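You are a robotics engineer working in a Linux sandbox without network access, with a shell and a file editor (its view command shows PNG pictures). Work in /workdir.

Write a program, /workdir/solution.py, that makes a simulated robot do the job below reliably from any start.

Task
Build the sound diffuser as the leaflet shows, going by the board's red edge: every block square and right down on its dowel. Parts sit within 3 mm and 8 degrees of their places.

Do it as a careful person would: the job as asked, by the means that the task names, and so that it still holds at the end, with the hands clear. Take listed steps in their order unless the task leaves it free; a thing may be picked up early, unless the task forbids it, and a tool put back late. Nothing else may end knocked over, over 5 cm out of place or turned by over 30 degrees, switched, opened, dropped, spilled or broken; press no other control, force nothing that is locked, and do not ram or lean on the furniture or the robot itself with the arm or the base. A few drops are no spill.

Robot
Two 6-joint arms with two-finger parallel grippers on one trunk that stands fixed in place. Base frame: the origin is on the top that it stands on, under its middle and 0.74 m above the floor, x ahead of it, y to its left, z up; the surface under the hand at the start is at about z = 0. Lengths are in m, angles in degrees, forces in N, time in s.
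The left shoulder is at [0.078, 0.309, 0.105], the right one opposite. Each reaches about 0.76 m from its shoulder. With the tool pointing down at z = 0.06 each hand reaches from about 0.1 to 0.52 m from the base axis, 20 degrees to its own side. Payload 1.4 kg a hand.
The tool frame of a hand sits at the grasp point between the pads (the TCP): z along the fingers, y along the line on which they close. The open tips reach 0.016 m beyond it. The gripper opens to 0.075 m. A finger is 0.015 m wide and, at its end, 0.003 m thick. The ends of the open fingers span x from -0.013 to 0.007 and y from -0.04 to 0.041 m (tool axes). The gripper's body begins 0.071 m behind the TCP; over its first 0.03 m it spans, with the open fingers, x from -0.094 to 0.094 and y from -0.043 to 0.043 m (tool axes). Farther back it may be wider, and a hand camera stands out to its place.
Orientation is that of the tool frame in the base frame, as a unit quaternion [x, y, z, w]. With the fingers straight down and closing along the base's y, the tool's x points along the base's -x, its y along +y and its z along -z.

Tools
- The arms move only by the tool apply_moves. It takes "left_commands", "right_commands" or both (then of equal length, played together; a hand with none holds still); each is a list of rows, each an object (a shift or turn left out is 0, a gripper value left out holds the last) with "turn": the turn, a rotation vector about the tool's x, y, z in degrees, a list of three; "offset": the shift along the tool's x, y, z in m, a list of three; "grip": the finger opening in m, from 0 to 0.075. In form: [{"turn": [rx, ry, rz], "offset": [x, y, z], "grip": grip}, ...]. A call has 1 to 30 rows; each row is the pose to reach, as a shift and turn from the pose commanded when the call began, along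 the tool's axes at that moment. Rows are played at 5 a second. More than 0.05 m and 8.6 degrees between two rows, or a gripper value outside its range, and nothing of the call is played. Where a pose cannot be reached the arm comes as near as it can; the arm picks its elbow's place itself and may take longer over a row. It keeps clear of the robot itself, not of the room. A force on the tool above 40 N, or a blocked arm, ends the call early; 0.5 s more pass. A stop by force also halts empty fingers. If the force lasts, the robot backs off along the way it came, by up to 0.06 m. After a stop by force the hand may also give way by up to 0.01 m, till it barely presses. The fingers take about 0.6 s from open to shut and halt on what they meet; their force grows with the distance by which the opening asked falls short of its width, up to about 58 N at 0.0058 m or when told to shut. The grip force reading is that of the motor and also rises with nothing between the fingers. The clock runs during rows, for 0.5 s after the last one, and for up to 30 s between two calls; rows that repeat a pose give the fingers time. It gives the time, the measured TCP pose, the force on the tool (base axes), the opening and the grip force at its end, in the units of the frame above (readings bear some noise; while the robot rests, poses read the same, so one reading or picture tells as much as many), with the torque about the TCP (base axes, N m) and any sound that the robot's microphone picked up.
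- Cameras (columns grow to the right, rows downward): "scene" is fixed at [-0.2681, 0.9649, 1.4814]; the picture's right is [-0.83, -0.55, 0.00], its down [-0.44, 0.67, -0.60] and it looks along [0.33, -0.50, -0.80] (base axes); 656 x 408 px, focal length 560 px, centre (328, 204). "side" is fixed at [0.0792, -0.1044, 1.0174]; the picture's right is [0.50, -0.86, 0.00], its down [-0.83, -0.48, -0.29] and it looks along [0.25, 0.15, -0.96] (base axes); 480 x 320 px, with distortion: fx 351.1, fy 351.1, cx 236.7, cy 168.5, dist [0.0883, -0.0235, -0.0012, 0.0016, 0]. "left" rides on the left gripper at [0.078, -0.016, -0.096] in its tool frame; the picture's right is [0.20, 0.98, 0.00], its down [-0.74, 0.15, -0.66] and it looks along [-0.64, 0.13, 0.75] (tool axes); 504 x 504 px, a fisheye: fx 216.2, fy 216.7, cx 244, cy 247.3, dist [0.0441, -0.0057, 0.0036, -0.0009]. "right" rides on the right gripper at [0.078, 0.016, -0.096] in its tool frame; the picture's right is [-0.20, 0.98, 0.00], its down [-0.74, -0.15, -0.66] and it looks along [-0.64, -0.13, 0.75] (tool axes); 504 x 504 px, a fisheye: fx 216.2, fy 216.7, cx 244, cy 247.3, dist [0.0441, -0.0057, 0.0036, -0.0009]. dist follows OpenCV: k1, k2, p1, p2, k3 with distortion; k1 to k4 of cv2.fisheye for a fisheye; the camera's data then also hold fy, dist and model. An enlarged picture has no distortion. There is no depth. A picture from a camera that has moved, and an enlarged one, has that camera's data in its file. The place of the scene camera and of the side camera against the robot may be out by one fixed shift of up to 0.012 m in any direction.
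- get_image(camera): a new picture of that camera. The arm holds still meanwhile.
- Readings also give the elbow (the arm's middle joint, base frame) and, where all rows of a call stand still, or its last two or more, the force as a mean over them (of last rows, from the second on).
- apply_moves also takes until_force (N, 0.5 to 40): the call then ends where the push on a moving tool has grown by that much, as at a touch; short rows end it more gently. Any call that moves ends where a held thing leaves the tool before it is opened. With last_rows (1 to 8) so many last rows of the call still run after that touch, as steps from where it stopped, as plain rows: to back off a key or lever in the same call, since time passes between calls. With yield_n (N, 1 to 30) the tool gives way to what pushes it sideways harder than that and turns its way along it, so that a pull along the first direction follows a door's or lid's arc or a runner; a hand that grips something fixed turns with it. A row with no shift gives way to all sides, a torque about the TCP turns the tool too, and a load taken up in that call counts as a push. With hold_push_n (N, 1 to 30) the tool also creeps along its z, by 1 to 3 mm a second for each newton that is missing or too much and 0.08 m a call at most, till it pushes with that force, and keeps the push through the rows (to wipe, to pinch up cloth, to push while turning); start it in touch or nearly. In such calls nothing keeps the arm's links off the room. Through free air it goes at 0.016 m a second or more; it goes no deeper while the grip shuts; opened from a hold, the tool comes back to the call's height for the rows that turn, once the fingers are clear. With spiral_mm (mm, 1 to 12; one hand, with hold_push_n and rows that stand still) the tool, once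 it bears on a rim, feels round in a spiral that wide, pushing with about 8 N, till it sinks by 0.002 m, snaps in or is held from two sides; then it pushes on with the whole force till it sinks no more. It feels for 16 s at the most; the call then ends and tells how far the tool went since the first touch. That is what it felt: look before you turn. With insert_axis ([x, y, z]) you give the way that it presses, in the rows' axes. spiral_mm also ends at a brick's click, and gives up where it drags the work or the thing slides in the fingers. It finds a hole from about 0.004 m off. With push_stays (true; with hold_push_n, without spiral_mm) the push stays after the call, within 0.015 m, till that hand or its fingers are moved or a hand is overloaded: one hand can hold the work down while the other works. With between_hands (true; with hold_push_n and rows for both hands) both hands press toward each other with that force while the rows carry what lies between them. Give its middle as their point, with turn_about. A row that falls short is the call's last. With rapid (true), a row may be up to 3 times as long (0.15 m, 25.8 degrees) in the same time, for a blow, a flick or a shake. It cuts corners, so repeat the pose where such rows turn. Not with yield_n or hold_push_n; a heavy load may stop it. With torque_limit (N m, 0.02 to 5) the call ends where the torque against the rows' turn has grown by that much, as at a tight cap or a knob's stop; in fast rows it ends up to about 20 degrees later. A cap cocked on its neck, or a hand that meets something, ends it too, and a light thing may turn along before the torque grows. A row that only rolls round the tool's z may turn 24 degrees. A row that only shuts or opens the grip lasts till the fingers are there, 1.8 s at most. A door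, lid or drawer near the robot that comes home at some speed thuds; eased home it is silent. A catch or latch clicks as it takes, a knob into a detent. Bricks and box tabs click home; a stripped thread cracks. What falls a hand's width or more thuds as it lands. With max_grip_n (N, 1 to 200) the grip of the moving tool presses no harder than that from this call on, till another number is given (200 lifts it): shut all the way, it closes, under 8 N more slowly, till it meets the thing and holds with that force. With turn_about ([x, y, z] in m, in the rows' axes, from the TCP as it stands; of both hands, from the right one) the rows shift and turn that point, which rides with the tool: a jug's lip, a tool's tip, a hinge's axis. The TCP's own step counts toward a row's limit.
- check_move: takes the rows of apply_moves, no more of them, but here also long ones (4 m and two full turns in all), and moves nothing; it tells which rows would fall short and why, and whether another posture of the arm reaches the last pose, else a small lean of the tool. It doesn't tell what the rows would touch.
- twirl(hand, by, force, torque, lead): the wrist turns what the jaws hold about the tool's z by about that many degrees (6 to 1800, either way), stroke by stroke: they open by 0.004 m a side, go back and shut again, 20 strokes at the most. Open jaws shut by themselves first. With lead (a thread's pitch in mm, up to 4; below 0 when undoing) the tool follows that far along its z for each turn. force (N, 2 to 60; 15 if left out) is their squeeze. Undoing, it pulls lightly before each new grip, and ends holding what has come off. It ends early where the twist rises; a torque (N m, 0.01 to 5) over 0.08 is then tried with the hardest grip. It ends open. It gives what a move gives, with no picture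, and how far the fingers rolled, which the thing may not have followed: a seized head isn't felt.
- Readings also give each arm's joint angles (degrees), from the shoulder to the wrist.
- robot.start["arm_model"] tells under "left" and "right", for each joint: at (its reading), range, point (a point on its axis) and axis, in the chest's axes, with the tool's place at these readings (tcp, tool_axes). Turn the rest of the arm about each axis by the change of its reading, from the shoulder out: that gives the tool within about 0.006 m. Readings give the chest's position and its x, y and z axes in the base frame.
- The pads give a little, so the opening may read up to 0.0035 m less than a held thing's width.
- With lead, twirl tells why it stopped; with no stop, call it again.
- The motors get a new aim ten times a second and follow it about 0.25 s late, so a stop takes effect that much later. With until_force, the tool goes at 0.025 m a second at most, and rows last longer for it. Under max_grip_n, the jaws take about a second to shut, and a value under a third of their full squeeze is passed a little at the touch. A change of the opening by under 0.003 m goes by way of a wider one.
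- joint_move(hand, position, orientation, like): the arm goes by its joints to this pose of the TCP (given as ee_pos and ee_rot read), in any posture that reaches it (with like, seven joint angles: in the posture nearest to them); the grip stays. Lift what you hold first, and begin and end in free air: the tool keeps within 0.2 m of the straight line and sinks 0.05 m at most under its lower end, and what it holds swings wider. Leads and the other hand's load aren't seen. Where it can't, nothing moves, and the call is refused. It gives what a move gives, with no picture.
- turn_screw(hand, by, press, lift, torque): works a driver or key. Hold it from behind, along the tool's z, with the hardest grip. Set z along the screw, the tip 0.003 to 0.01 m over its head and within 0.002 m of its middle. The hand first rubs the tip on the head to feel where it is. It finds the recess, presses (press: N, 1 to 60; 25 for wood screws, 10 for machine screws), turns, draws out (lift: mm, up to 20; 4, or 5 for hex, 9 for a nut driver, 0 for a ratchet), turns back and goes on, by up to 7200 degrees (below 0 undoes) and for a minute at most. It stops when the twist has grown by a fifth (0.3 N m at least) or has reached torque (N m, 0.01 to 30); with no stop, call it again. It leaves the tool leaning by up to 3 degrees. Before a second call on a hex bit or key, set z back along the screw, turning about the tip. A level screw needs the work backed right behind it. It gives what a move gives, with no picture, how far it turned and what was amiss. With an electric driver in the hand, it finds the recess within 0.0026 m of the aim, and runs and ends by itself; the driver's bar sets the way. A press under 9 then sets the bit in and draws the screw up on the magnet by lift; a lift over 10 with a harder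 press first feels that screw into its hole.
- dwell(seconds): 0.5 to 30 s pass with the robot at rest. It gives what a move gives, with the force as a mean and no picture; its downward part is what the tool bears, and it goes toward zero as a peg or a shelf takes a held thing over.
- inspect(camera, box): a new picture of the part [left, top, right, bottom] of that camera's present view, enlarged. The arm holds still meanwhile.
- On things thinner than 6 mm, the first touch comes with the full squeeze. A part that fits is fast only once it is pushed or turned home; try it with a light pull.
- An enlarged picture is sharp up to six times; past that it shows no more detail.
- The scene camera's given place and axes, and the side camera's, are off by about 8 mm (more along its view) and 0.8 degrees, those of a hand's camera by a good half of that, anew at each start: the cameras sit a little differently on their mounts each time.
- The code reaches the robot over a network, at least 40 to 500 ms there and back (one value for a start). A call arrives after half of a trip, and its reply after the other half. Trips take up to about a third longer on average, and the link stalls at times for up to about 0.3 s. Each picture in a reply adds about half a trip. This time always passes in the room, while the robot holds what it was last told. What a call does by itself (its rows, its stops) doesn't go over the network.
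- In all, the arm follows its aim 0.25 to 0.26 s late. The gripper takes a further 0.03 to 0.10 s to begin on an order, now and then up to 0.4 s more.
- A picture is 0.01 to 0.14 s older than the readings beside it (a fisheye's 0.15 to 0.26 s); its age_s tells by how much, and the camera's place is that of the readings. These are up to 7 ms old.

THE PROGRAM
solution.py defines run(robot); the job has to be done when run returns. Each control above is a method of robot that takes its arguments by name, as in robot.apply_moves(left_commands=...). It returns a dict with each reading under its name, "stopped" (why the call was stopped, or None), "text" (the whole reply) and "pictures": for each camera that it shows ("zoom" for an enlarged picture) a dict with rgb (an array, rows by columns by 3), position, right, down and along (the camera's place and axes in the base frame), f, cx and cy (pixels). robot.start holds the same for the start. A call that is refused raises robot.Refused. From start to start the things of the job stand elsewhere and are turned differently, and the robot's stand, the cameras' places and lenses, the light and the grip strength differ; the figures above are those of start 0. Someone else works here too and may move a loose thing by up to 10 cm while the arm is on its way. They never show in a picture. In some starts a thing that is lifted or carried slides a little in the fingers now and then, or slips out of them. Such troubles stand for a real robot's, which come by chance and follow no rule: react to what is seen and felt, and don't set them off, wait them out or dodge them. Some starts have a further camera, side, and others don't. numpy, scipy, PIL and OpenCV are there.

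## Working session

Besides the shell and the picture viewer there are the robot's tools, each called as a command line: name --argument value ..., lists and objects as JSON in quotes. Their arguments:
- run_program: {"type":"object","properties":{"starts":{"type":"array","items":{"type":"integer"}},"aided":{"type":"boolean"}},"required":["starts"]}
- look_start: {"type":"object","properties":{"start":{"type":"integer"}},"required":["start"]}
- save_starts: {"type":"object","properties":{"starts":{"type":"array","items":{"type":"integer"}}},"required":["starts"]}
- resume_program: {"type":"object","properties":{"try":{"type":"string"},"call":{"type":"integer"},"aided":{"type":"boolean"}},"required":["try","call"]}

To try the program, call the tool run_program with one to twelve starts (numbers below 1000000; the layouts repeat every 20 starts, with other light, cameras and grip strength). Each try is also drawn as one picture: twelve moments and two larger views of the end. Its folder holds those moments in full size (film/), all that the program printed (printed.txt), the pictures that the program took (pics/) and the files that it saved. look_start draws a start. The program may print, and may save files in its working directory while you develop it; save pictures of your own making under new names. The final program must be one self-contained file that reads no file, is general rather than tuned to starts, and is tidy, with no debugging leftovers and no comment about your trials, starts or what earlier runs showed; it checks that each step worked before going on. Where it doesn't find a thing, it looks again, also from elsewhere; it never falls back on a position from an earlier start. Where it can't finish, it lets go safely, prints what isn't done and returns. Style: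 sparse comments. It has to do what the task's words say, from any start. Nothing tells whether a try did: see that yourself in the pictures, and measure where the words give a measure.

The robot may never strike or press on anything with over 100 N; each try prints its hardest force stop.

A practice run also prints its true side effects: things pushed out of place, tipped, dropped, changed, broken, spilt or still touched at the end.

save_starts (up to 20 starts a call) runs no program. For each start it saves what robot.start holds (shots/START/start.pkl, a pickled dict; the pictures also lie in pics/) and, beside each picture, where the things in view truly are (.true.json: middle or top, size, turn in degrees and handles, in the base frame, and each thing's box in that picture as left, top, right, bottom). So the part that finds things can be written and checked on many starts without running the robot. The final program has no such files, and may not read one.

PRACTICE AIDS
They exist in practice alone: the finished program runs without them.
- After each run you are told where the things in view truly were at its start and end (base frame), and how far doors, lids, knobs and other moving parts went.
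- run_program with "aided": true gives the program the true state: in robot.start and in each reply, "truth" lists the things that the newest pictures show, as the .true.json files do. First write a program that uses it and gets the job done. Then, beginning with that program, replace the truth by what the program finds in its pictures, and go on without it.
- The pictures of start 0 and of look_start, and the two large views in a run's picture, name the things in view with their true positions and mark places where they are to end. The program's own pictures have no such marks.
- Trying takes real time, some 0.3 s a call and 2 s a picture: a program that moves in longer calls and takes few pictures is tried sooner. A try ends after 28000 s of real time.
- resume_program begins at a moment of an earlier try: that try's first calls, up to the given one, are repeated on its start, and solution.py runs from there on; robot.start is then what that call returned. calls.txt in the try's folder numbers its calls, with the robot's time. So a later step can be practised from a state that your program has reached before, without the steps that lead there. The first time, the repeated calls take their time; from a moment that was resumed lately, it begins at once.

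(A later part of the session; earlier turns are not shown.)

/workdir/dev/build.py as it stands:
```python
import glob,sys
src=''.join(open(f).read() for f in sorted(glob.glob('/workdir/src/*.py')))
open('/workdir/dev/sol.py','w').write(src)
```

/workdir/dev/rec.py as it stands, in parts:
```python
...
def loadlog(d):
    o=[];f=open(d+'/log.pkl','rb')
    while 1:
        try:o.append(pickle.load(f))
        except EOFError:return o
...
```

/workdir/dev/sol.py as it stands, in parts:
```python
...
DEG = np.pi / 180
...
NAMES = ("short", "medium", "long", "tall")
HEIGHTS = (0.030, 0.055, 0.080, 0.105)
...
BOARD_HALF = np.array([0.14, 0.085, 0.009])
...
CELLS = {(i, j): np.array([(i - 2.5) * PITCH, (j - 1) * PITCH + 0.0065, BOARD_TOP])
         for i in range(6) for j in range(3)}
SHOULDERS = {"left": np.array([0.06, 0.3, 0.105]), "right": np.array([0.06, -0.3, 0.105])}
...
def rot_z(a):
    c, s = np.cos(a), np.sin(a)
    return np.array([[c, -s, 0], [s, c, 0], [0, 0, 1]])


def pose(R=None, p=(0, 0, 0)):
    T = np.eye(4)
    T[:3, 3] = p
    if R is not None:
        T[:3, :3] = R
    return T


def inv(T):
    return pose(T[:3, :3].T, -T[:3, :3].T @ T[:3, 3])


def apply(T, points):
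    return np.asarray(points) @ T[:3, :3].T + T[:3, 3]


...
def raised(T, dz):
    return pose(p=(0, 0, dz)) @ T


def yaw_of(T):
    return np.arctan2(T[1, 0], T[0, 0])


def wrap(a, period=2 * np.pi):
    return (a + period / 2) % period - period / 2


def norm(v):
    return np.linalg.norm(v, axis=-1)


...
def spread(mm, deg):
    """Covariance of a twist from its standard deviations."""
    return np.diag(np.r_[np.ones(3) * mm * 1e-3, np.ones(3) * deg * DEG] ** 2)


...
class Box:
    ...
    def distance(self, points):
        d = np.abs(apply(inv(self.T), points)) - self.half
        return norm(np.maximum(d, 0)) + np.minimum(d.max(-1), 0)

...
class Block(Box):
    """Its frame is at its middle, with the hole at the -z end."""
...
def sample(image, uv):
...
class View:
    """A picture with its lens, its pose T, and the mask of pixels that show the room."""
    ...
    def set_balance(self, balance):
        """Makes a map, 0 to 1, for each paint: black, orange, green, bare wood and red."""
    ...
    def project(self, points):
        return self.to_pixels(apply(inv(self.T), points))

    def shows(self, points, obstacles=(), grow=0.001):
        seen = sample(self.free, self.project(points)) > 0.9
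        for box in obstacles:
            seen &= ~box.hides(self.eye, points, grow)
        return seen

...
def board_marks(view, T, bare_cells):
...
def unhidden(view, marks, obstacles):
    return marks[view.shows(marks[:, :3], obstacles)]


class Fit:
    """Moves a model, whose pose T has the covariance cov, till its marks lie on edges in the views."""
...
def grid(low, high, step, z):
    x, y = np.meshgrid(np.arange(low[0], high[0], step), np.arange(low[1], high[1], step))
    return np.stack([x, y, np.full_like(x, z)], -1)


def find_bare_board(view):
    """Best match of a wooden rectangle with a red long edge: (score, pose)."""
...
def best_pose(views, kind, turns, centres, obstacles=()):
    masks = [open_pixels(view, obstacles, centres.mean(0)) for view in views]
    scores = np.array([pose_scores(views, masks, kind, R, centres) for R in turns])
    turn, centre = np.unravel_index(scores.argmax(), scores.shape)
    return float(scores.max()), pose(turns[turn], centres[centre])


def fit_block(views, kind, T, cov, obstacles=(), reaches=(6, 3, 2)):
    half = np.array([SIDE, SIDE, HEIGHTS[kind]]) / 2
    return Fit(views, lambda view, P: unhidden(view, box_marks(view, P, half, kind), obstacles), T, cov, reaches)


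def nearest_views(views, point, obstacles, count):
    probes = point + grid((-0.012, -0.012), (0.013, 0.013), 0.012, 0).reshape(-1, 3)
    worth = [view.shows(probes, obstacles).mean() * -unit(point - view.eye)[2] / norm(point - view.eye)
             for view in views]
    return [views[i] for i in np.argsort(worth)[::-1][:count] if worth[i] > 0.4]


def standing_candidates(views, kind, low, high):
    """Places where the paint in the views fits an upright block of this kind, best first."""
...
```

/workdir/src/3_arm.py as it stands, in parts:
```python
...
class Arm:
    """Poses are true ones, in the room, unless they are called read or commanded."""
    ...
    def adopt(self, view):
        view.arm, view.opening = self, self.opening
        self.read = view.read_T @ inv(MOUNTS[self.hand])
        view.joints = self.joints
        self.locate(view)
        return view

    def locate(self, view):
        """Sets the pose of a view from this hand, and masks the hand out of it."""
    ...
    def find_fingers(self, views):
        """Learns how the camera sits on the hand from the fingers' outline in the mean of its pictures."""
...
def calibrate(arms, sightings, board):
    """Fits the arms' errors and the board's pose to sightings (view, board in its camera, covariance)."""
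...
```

```bash
cd /workdir && python3 - <<'E'
s=open('src/3_arm.py').read()
s=s.replace('LEFTM','[0.07802, -0.01605, -0.0966, -0.59965, -0.48779, 1.30351]').replace('RIGHTM','[0.07861, 0.01613, -0.09601, -0.51498, -0.63231, 1.68968]')
open('src/3_arm.py','w').write(s)
E
python3 dev/build.py
cat > dev/c1.py <<'E'
from sol import *
from rec import loadlog
import glob,time,pickle,sys
np.set_printoptions(precision=1,suppress=True,linewidth=200)
class Fake:
    def __init__(s,st): s.start=st
def bare_fit(view,T,cov,reaches):
    return Fit([view],lambda v,P:unhidden(v,board_marks(v,P,CELLS),()),T,cov,reaches)
def load(d):
    log=loadlog(d);st=log[0][2];arms=[Arm(Fake(st),h) for h in SHOULDERS];t0=time.time()
    V={a:[a.adopt(View(r['pictures'][a.hand])) for k,g,r in log if k=='get_image' and g['camera']==a.hand] for a in arms}
    for a in arms:
        a.find_fingers(V[a][:5])
        for v in V[a]: a.locate(v)
    best=None
    for v in V[arms[0]][:5]:
        s,T=find_bare_board(v)
        if T is None: continue
        f=bare_fit(v,T,spread(np.array([15,15,15]),4),(14,8,4,2))
        if best is None or f.support**2*f.count>best[0].support**2*best[0].count: best=(f,v)
    f,v=best;board=pose(rot_z(yaw_of(f.T)),f.T[:3,3]*[1,1,0]);print(d,'t',round(time.time()-t0,1),f.support,f.count)
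    S=[]
    for a in arms:
        for v in V[a]:
            P=apply(board,list(CELLS.values()))
            if v.shows(P).mean()<0.7 or norm(v.eye-board[:3,3])>0.55: continue
            s,T=find_bare_board(v)
            if T is None or norm(T[:3,3]-board[:3,3])>0.08: continue
            f=bare_fit(v,T,spread(15,4),(14,8,4,2))
            print('  ',a.hand,round(s,2),round(f.support,2),f.count,end=';')
            if f.support>0.6: S.append((v,inv(v.T)@f.T,f.cov))
    print();t0=time.time()
    board,res=calibrate(arms,S,board);print('  cal',round(time.time()-t0,1),res)
    t=st['truth'][0];print('  board err',(board[:2,3]-t['centre'][:2])*1e3,round(wrap(yaw_of(board)-t['yaw']*DEG)/DEG,1))
    for a in arms:
        c=np.median(np.vstack([sample(v.smooth,v.project(apply(v.T@s,np.array(list(CELLS.values()))+[.02,0.02,0]))) for v,s,_ in S if v.arm is a]),0)
        a.balance=np.exp([0.15,0,-0.34])/c*c[1]
        for v in V[a]: a.locate(v);v.set_balance(a.balance)
    return st,arms,sum(V.values(),[]),board
if __name__=='__main__':
  for d in sorted(glob.glob('../runs/00[78]_*')):
    pickle.dump(load(d),open(d+'/cal.pkl','wb'))
E
cd dev && time python3 c1.py
```

```text
  fingers left 0.98 [-3.1  5.1  0.7]
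  fingers right 0.98 [ 2.8 -2.5 -5. ]
../runs/007_start0 t 4.1 1.0 180
   left 0.41 1.0 127;   left 0.91 1.0 180;   left 0.83 1.0 155;   left 0.75 1.0 167;   left 0.83 1.0 128;   left 0.78 1.0 191;   left 0.9 1.0 184;   left 0.73 1.0 172;   left 0.55 0.72 143;   right 0.75 0.77 71;   right 0.66 0.96 71;   right 0.73 0.93 71;   right 0.83 0.82 91;   right 0.78 1.0 93;   right 0.75 1.0 75;   right 0.78 1.0 104;   right 0.84 1.0 200;   right 0.85 1.0 112;   right 0.75 0.86 103;   right 0.81 1.0 127;
  cal 1.0 [ 0.7  0.3  1.1  0.6  1.   0.7  0.6  1.4 26.3 14.3  1.7  1.  33.6  1.2  1.7  1.2  0.8  2.3 17.8  2. ]
  board err [-2.2 -4. ] -0.5
  fingers left 0.98 [-0.9  1.9 -5.1]
  fingers right 0.98 [0.4 3.1 1.2]
../runs/007_start3 t 4.1 0.993007 143
   left 0.73 1.0 106;   left 0.86 0.99 143;   left 0.82 0.99 131;   left 0.92 1.0 159;   left 0.79 1.0 143;   left 0.73 0.99 136;   left 0.84 0.99 165;   left 0.8 0.99 154;   left 0.97 1.0 185;   left 0.92 0.98 116;   left 0.79 0.99 121;   right 0.6 0.98 98;   right 0.61 0.96 90;   right 0.77 0.99 126;   right 0.61 1.0 128;   right 0.72 1.0 141;   right 0.66 0.75 129;   right 0.64 0.96 143;   right 0.79 0.99 186;   right 0.78 1.0 188;   right 0.6 0.9 122;
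  cal 1.4 [ 1.1  1.   0.7  0.7  0.5  0.7  1.2  0.6  2.1  1.5  2.   2.1  0.9  1.   1.4  1.2 17.2 13.8  1.6  1.6  0.9]
  board err [ 7.  11.4] 1.7
  fingers left 0.97 [-5.9  1.3  6.1]
  fingers right 0.98 [-1.   3.4  1. ]
../runs/007_start8 t 4.0 1.0 186
   left 0.84 1.0 186;   left 0.7 1.0 171;   left 0.83 0.95 164;   left 0.84 1.0 126;   left 0.95 1.0 196;   left 0.89 1.0 208;   left 0.92 1.0 202;   left 0.8 0.91 176;   right 0.72 0.9 73;   right 0.65 0.78 70;   right 0.8 1.0 110;   right 0.72 1.0 92;   right 0.74 1.0 98;   right 0.66 0.78 107;   right 0.74 1.0 112;
  cal 1.7 [ 1.   0.8  0.9  1.2  0.9  1.9  0.4  1.9 18.6 30.5 81.5 13.   6.  24.3  0.8]
  board err [-9.  4.] 0.2
  fingers left 0.98 [ 5.1  0.1 -1.8]
  fingers right 0.97 [-0.8 -1.1  3.9]
../runs/008_start11 t 4.2 0.9968482 202
   left 0.71 1.0 202;   left 0.39 1.0 144;   left 0.62 1.0 198;   left 0.42 1.0 115;   left 0.49 0.99 167;   left 0.65 0.99 190;   left 0.65 1.0 206;   left 0.65 1.0 173;   right 0.9 0.98 54;   right 0.75 0.98 62;   right 0.8 0.98 63;   right 0.92 0.99 94;   right 0.55 1.0 66;   right 0.91 1.0 96;   right 0.94 1.0 129;   right 0.91 1.0 96;   right 0.94 1.0 187;   right 0.85 0.98 102;   right 0.91 1.0 122;
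  cal 1.2 [0.6 1.1 1.  0.9 0.7 0.6 0.8 1.1 0.9 1.  0.8 0.4 0.8 1.4 0.5 1.1 0.9 0.6 0.9]
  board err [-2.9  1.8] -0.1
  fingers left 0.98 [-1.7 -0.9  4.6]
  fingers right 0.97 [-2.6 -1.6  3.7]
../runs/008_start16 t 4.0 1.0 157
   left 0.95 1.0 157;   left 0.92 1.0 141;   left 0.89 0.99 132;   left 0.84 1.0 144;   left 0.83 1.0 139;   left 0.81 1.0 179;   left 0.96 1.0 151;   left 0.88 0.86 110;   right 0.51 0.95 82;   right 0.77 0.99 122;   right 0.52 1.0 89;   right 0.64 0.83 123;   right 0.7 0.99 113;   right 0.9 1.0 198;   right 0.87 1.0 185;   right 0.71 0.99 113;
  cal 1.0 [0.9 0.8 1.3 0.8 1.1 1.  1.1 1.4 2.3 1.  1.3 0.9 1.3 1.3 0.4 1.1]
  board err [4.3 5.8] 1.4
  fingers left 0.98 [ 1.   1.3 -1.2]
  fingers right 0.97 [ 3.2 -2.7  4.8]
../runs/008_start18 t 3.9 1.0 129
   left 0.42 1.0 129;   left 0.87 1.0 207;   left 0.84 0.98 208;   left 0.69 1.0 161;   left 0.72 1.0 175;   left 0.86 1.0 194;   left 0.79 1.0 183;   right 0.85 1.0 77;   right 0.83 1.0 79;   right 0.92 1.0 104;   right 0.9 1.0 97;   right 0.82 0.95 76;   right 0.87 1.0 105;   right 0.92 1.0 146;   right 0.95 1.0 196;   right 0.87 1.0 128;
  cal 0.9 [0.8 0.6 0.8 0.7 1.6 0.8 1.  1.6 1.7 0.9 0.7 1.1 1.4 1.7 1.3 1.8]
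  board err [4.1 1.6] 1.0
  fingers left 0.98 [ 1.8  3.4 -5.5]
  fingers right 0.97 [-3.6  0.2  6.6]
../runs/008_start2 t 4.1 0.9948186 193
   left 0.75 0.99 193;   left 0.65 1.0 150;   left 0.81 1.0 142;   left 0.88 1.0 199;   left 0.64 1.0 171;   left 0.8 1.0 193;   left 0.78 1.0 200;   left 0.83 1.0 172;   right 0.41 1.0 56;   right 0.86 0.93 83;   right 0.85 0.91 84;   right 0.91 1.0 113;   right 0.84 0.92 76;   right 0.86 0.93 87;   right 0.93 1.0 165;   right 0.94 1.0 211;   right 0.87 1.0 129;   right 0.89 1.0 146;
  cal 1.0 [ 1.2  0.8  0.9  0.5  1.   0.8  1.1  1.3  1.  17.9 14.2  1.5  1.3  2.2  1.4  0.8  0.6  0.9]
  board err [ 8.9 -1.6] -0.6
real	2m2.806s
user	2m6.453s
sys	0m3.737s
```

```bash
cd /workdir && python3 - <<'E'
s=open('dev/c1.py').read()
s=s.replace("if f.support>0.6: S.append","if f.support>0.94: S.append")
s=s.replace("""        for v in V[a]: a.locate(v);v.set_balance(a.balance)
""","""        for v in V[a]: a.locate(v);v.set_balance(a.balance)
    S=[]
    for a in arms:
        for v in V[a]:
            if v.shows(apply(board,list(CELLS.values()))).mean()<0.5 or norm(v.eye-board[:3,3])>0.6: continue
            f=bare_fit(v,board,spread(5,1.5),(6,3,2))
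            if f.support>0.85: S.append((v,inv(v.T)@f.T,f.cov))
    board,res=calibrate(arms,S,board);print('  cal2',res)
    for a in arms:
        for v in V[a]: a.locate(v)
""").replace("            print('  ',a.hand,round(s,2),round(f.support,2),f.count,end=';')\n","")
open('dev/c1.py','w').write(s)
E
cd dev && python3 c1.py | grep -E "runs|cal2" 
cat > c2.py <<'E'
from sol import *
from c1 import Fake
import glob,time,pickle,sys
np.set_printoptions(precision=1,suppress=True,linewidth=200)
TURNS=[rot_z(a*DEG) for a in range(0,90,9)]
def find_standing(views,low,high,obstacles):
    found=[]
    for kind in range(4):
        for place in standing_candidates(views,kind,low,high):
            z=HEIGHTS[kind]/2+0.003
            if any(b.distance(np.r_[place,0.01])<0.01 for b in obstacles): continue
            near=nearest_views(views,np.r_[place,HEIGHTS[kind]],(),4)
            if not near: continue
            s,T=best_pose(near,kind,TURNS,grid(place-0.018,place+0.019,0.004,z).reshape(-1,3))
            if s>0.2:
                s,T=best_pose(near,kind,[T[:3,:3]@rot_z(a*DEG) for a in(-6,-3,0,3,6)],grid(T[:2,3]-0.003,T[:2,3]+0.0031,0.0015,z).reshape(-1,3))
                f=fit_block(near,kind,T,spread(3,np.array([.5,.5,5])),(),(3,2))
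                found.append((s,f.support,Block(kind,f.T)))
    found.sort(key=lambda f:-f[0]);keep=[]
    for s,u,b in found:
        if all(norm(b.T[:2,3]-k[2].T[:2,3])>0.034 for k in keep): keep.append((s,u,b))
    return keep
for d in sorted(glob.glob('../runs/00[78]_*')):
    st,arms,V,board=pickle.load(open(d+'/cal.pkl','rb'));t0=time.time()
    K=find_standing(V,(0.08,-0.5),(0.62,0.8),[Box(raised(board,.009),BOARD_HALF)]);print(d,len(V),round(time.time()-t0,1))
    o=[]
    for s,u,b in K[:22]:
        t=min(st['truth'][1:],key=lambda t:norm(b.T[:2,3]-t['centre'][:2]));e=(b.T[:3,3]-t['centre'])*1e3
        o.append('%s%.2f/%.2f%s'%('KOGW'[b.kind],s,u,'' if norm(e)<25 and t['name'].startswith(NAMES[b.kind]) else '?(%.2f,%.2f)'%tuple(b.T[:2,3])))
    print('  ',' '.join(o))
E
time python3 c2.py
```

```text
../runs/007_start0 t 4.1 1.0 180
  cal2 [0.6 0.4 1.3 1.  0.7 0.6 0.9 0.8 0.8 1.4 0.8 1.  1.1 0.7 1.2 1.2 1.3 1.3 0.9 1.6 0.9 0.8]
../runs/007_start3 t 4.2 0.993007 143
  cal2 [1.1 1.  0.7 0.6 0.5 1.  0.7 1.2 0.6 2.1 1.5 2.  1.1 1.2 1.  0.7 1.  1.  1.  0.9 1.7 1.3 0.9]
../runs/007_start8 t 3.9 1.0 186
  cal2 [1.3 0.7 0.8 0.4 0.9 1.1 0.8 2.1 0.5 1.8 1.7 0.9 2.4 0.9 0.8 1.4 1. ]
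../runs/008_start11 t 3.7 0.9968482 202
  cal2 [1.  0.5 1.  1.  0.9 0.7 0.7 0.7 1.  0.9 0.8 0.8 0.4 0.8 1.3 0.5 1.1 0.9 0.6 0.9]
../runs/008_start16 t 4.0 1.0 157
  cal2 [0.9 0.8 0.8 1.1 1.  1.4 0.7 1.1 1.1 1.  1.4 0.4 1.6 0.7 0.8 0.9 1.2 0.4 1.2]
../runs/008_start18 t 4.1 1.0 129
  cal2 [0.7 0.8 0.7 0.8 0.7 1.5 0.8 1.  0.7 1.4 1.5 0.9 0.6 0.8 1.  1.4 1.6 1.4 1.8]
../runs/008_start2 t 4.0 0.9948186 193
  cal2 [0.9 1.2 0.9 0.9 0.6 1.  0.9 1.2 1.2 0.8 1.2 1.2 1.5 1.  1.2 2.6 0.9 0.3 0.9 0.9]
../runs/007_start0 29 9.5
   G0.71/0.99 K0.71/0.98 O0.69/0.97 O0.68/0.92 O0.67/0.99 K0.65/0.92 G0.65/0.91 W0.64/0.90?(0.43,0.37) O0.64/0.94 G0.64/0.94 W0.63/0.86?(0.43,-0.16) W0.60/0.89 K0.59/0.89 K0.57/0.88 K0.57/0.97 G0.57/0.86 W0.57/0.92 W0.54/0.75?(0.43,-0.24) K0.38/0.41?(0.06,-0.32) K0.34/0.46?(0.07,-0.28) K0.29/0.39?(0.25,0.36) K0.26/0.63?(0.07,0.29)
../runs/007_start3 29 10.5
   O0.71/0.98 O0.69/0.96 W0.67/0.88?(0.43,0.39) G0.66/0.97 K0.64/0.93 G0.64/0.85 O0.63/0.87 O0.63/0.95 W0.63/0.81 K0.62/0.92 K0.60/0.96 W0.59/0.87 G0.59/0.83 K0.58/0.88 W0.57/0.78?(0.45,-0.17) K0.55/0.77 W0.55/0.73?(0.45,-0.25) G0.54/0.84 K0.39/0.56?(0.09,-0.29) G0.32/0.33 K0.29/0.54?(0.09,-0.23) K0.29/0.60?(0.07,0.29)
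../runs/007_start8 29 10.1
   W0.69/0.92?(0.38,0.52) G0.68/0.96 K0.68/0.95 K0.68/0.94 G0.68/0.88 K0.66/0.94 W0.65/0.84?(0.36,-0.08) K0.64/0.96 O0.63/0.93 O0.62/0.92 O0.59/0.89 W0.59/0.81 K0.58/0.93 G0.54/0.80 G0.46/0.72 O0.41/0.64 K0.35/0.39?(0.23,0.63) W0.33/0.33?(0.30,-0.30) W0.33/0.34?(0.37,-0.32) W0.32/0.33?(0.35,-0.30) O0.31/0.35?(0.31,0.63) K0.28/0.39?(0.20,0.05)
../runs/008_start11 29 10.4
   G0.72/0.92 W0.71/0.94?(0.38,0.43) O0.70/0.95 K0.66/0.96 O0.66/0.94 G0.66/0.94 K0.66/0.83 O0.65/0.95 W0.65/0.81?(0.38,-0.17) G0.64/0.93 O0.62/0.92 W0.60/0.92 K0.60/0.96 K0.60/0.92 W0.57/0.78?(0.38,-0.09) W0.56/0.81 G0.55/0.88 K0.51/0.89 K0.37/0.58?(0.08,-0.22) K0.34/0.60?(0.08,-0.29) K0.31/0.57?(0.07,-0.32) K0.28/0.46?(0.07,0.29)
../runs/008_start16 29 11.1
   O0.70/0.96 G0.68/0.94 O0.68/0.91 G0.68/0.96 O0.66/0.92 K0.66/0.93 G0.63/0.89 K0.62/0.85 W0.61/0.84 K0.61/0.89 W0.60/0.80?(0.45,-0.15) W0.60/0.88 O0.60/0.93 K0.58/0.87 K0.58/0.86 W0.57/0.76?(0.45,-0.22) G0.52/0.80 W0.51/0.80?(0.43,0.38) K0.42/0.64?(0.09,-0.28) K0.35/0.38?(0.06,-0.31) K0.33/0.61?(0.09,-0.22) K0.31/0.42?(0.07,0.33)
../runs/008_start18 29 11.3
   O0.74/0.97 G0.71/0.95 O0.70/0.94 W0.70/0.94 G0.70/0.90 O0.70/0.98 W0.68/0.91 W0.68/0.94?(0.34,-0.11) W0.68/0.95?(0.33,0.40) K0.67/0.92 K0.67/0.84 K0.64/0.85 W0.64/0.88?(0.34,-0.18) G0.63/0.96 K0.62/0.94 O0.61/0.88 G0.61/0.92 K0.60/0.87 K0.36/0.51?(0.25,0.36) K0.32/0.51?(0.06,-0.28) K0.31/0.63?(0.08,-0.31) K0.30/0.56?(0.08,-0.21)
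../runs/008_start2 29 10.9
   O0.71/0.98 K0.68/0.91 W0.68/0.83 O0.67/0.93 O0.65/0.87 W0.65/0.91?(0.39,0.42) G0.65/0.81 G0.65/0.89 G0.64/0.93 O0.63/0.90 W0.62/0.70?(0.39,-0.15) K0.62/0.91 W0.61/0.84?(0.39,-0.22) K0.60/0.76 W0.59/0.81 K0.58/0.79 K0.57/0.90 G0.57/0.88 K0.35/0.54?(0.09,0.32) K0.31/0.50?(0.08,0.21) K0.31/0.61?(0.09,-0.28) K0.27/0.40?(0.09,0.25)
real	1m15.323s
user	1m13.611s
sys	0m1.369s
```

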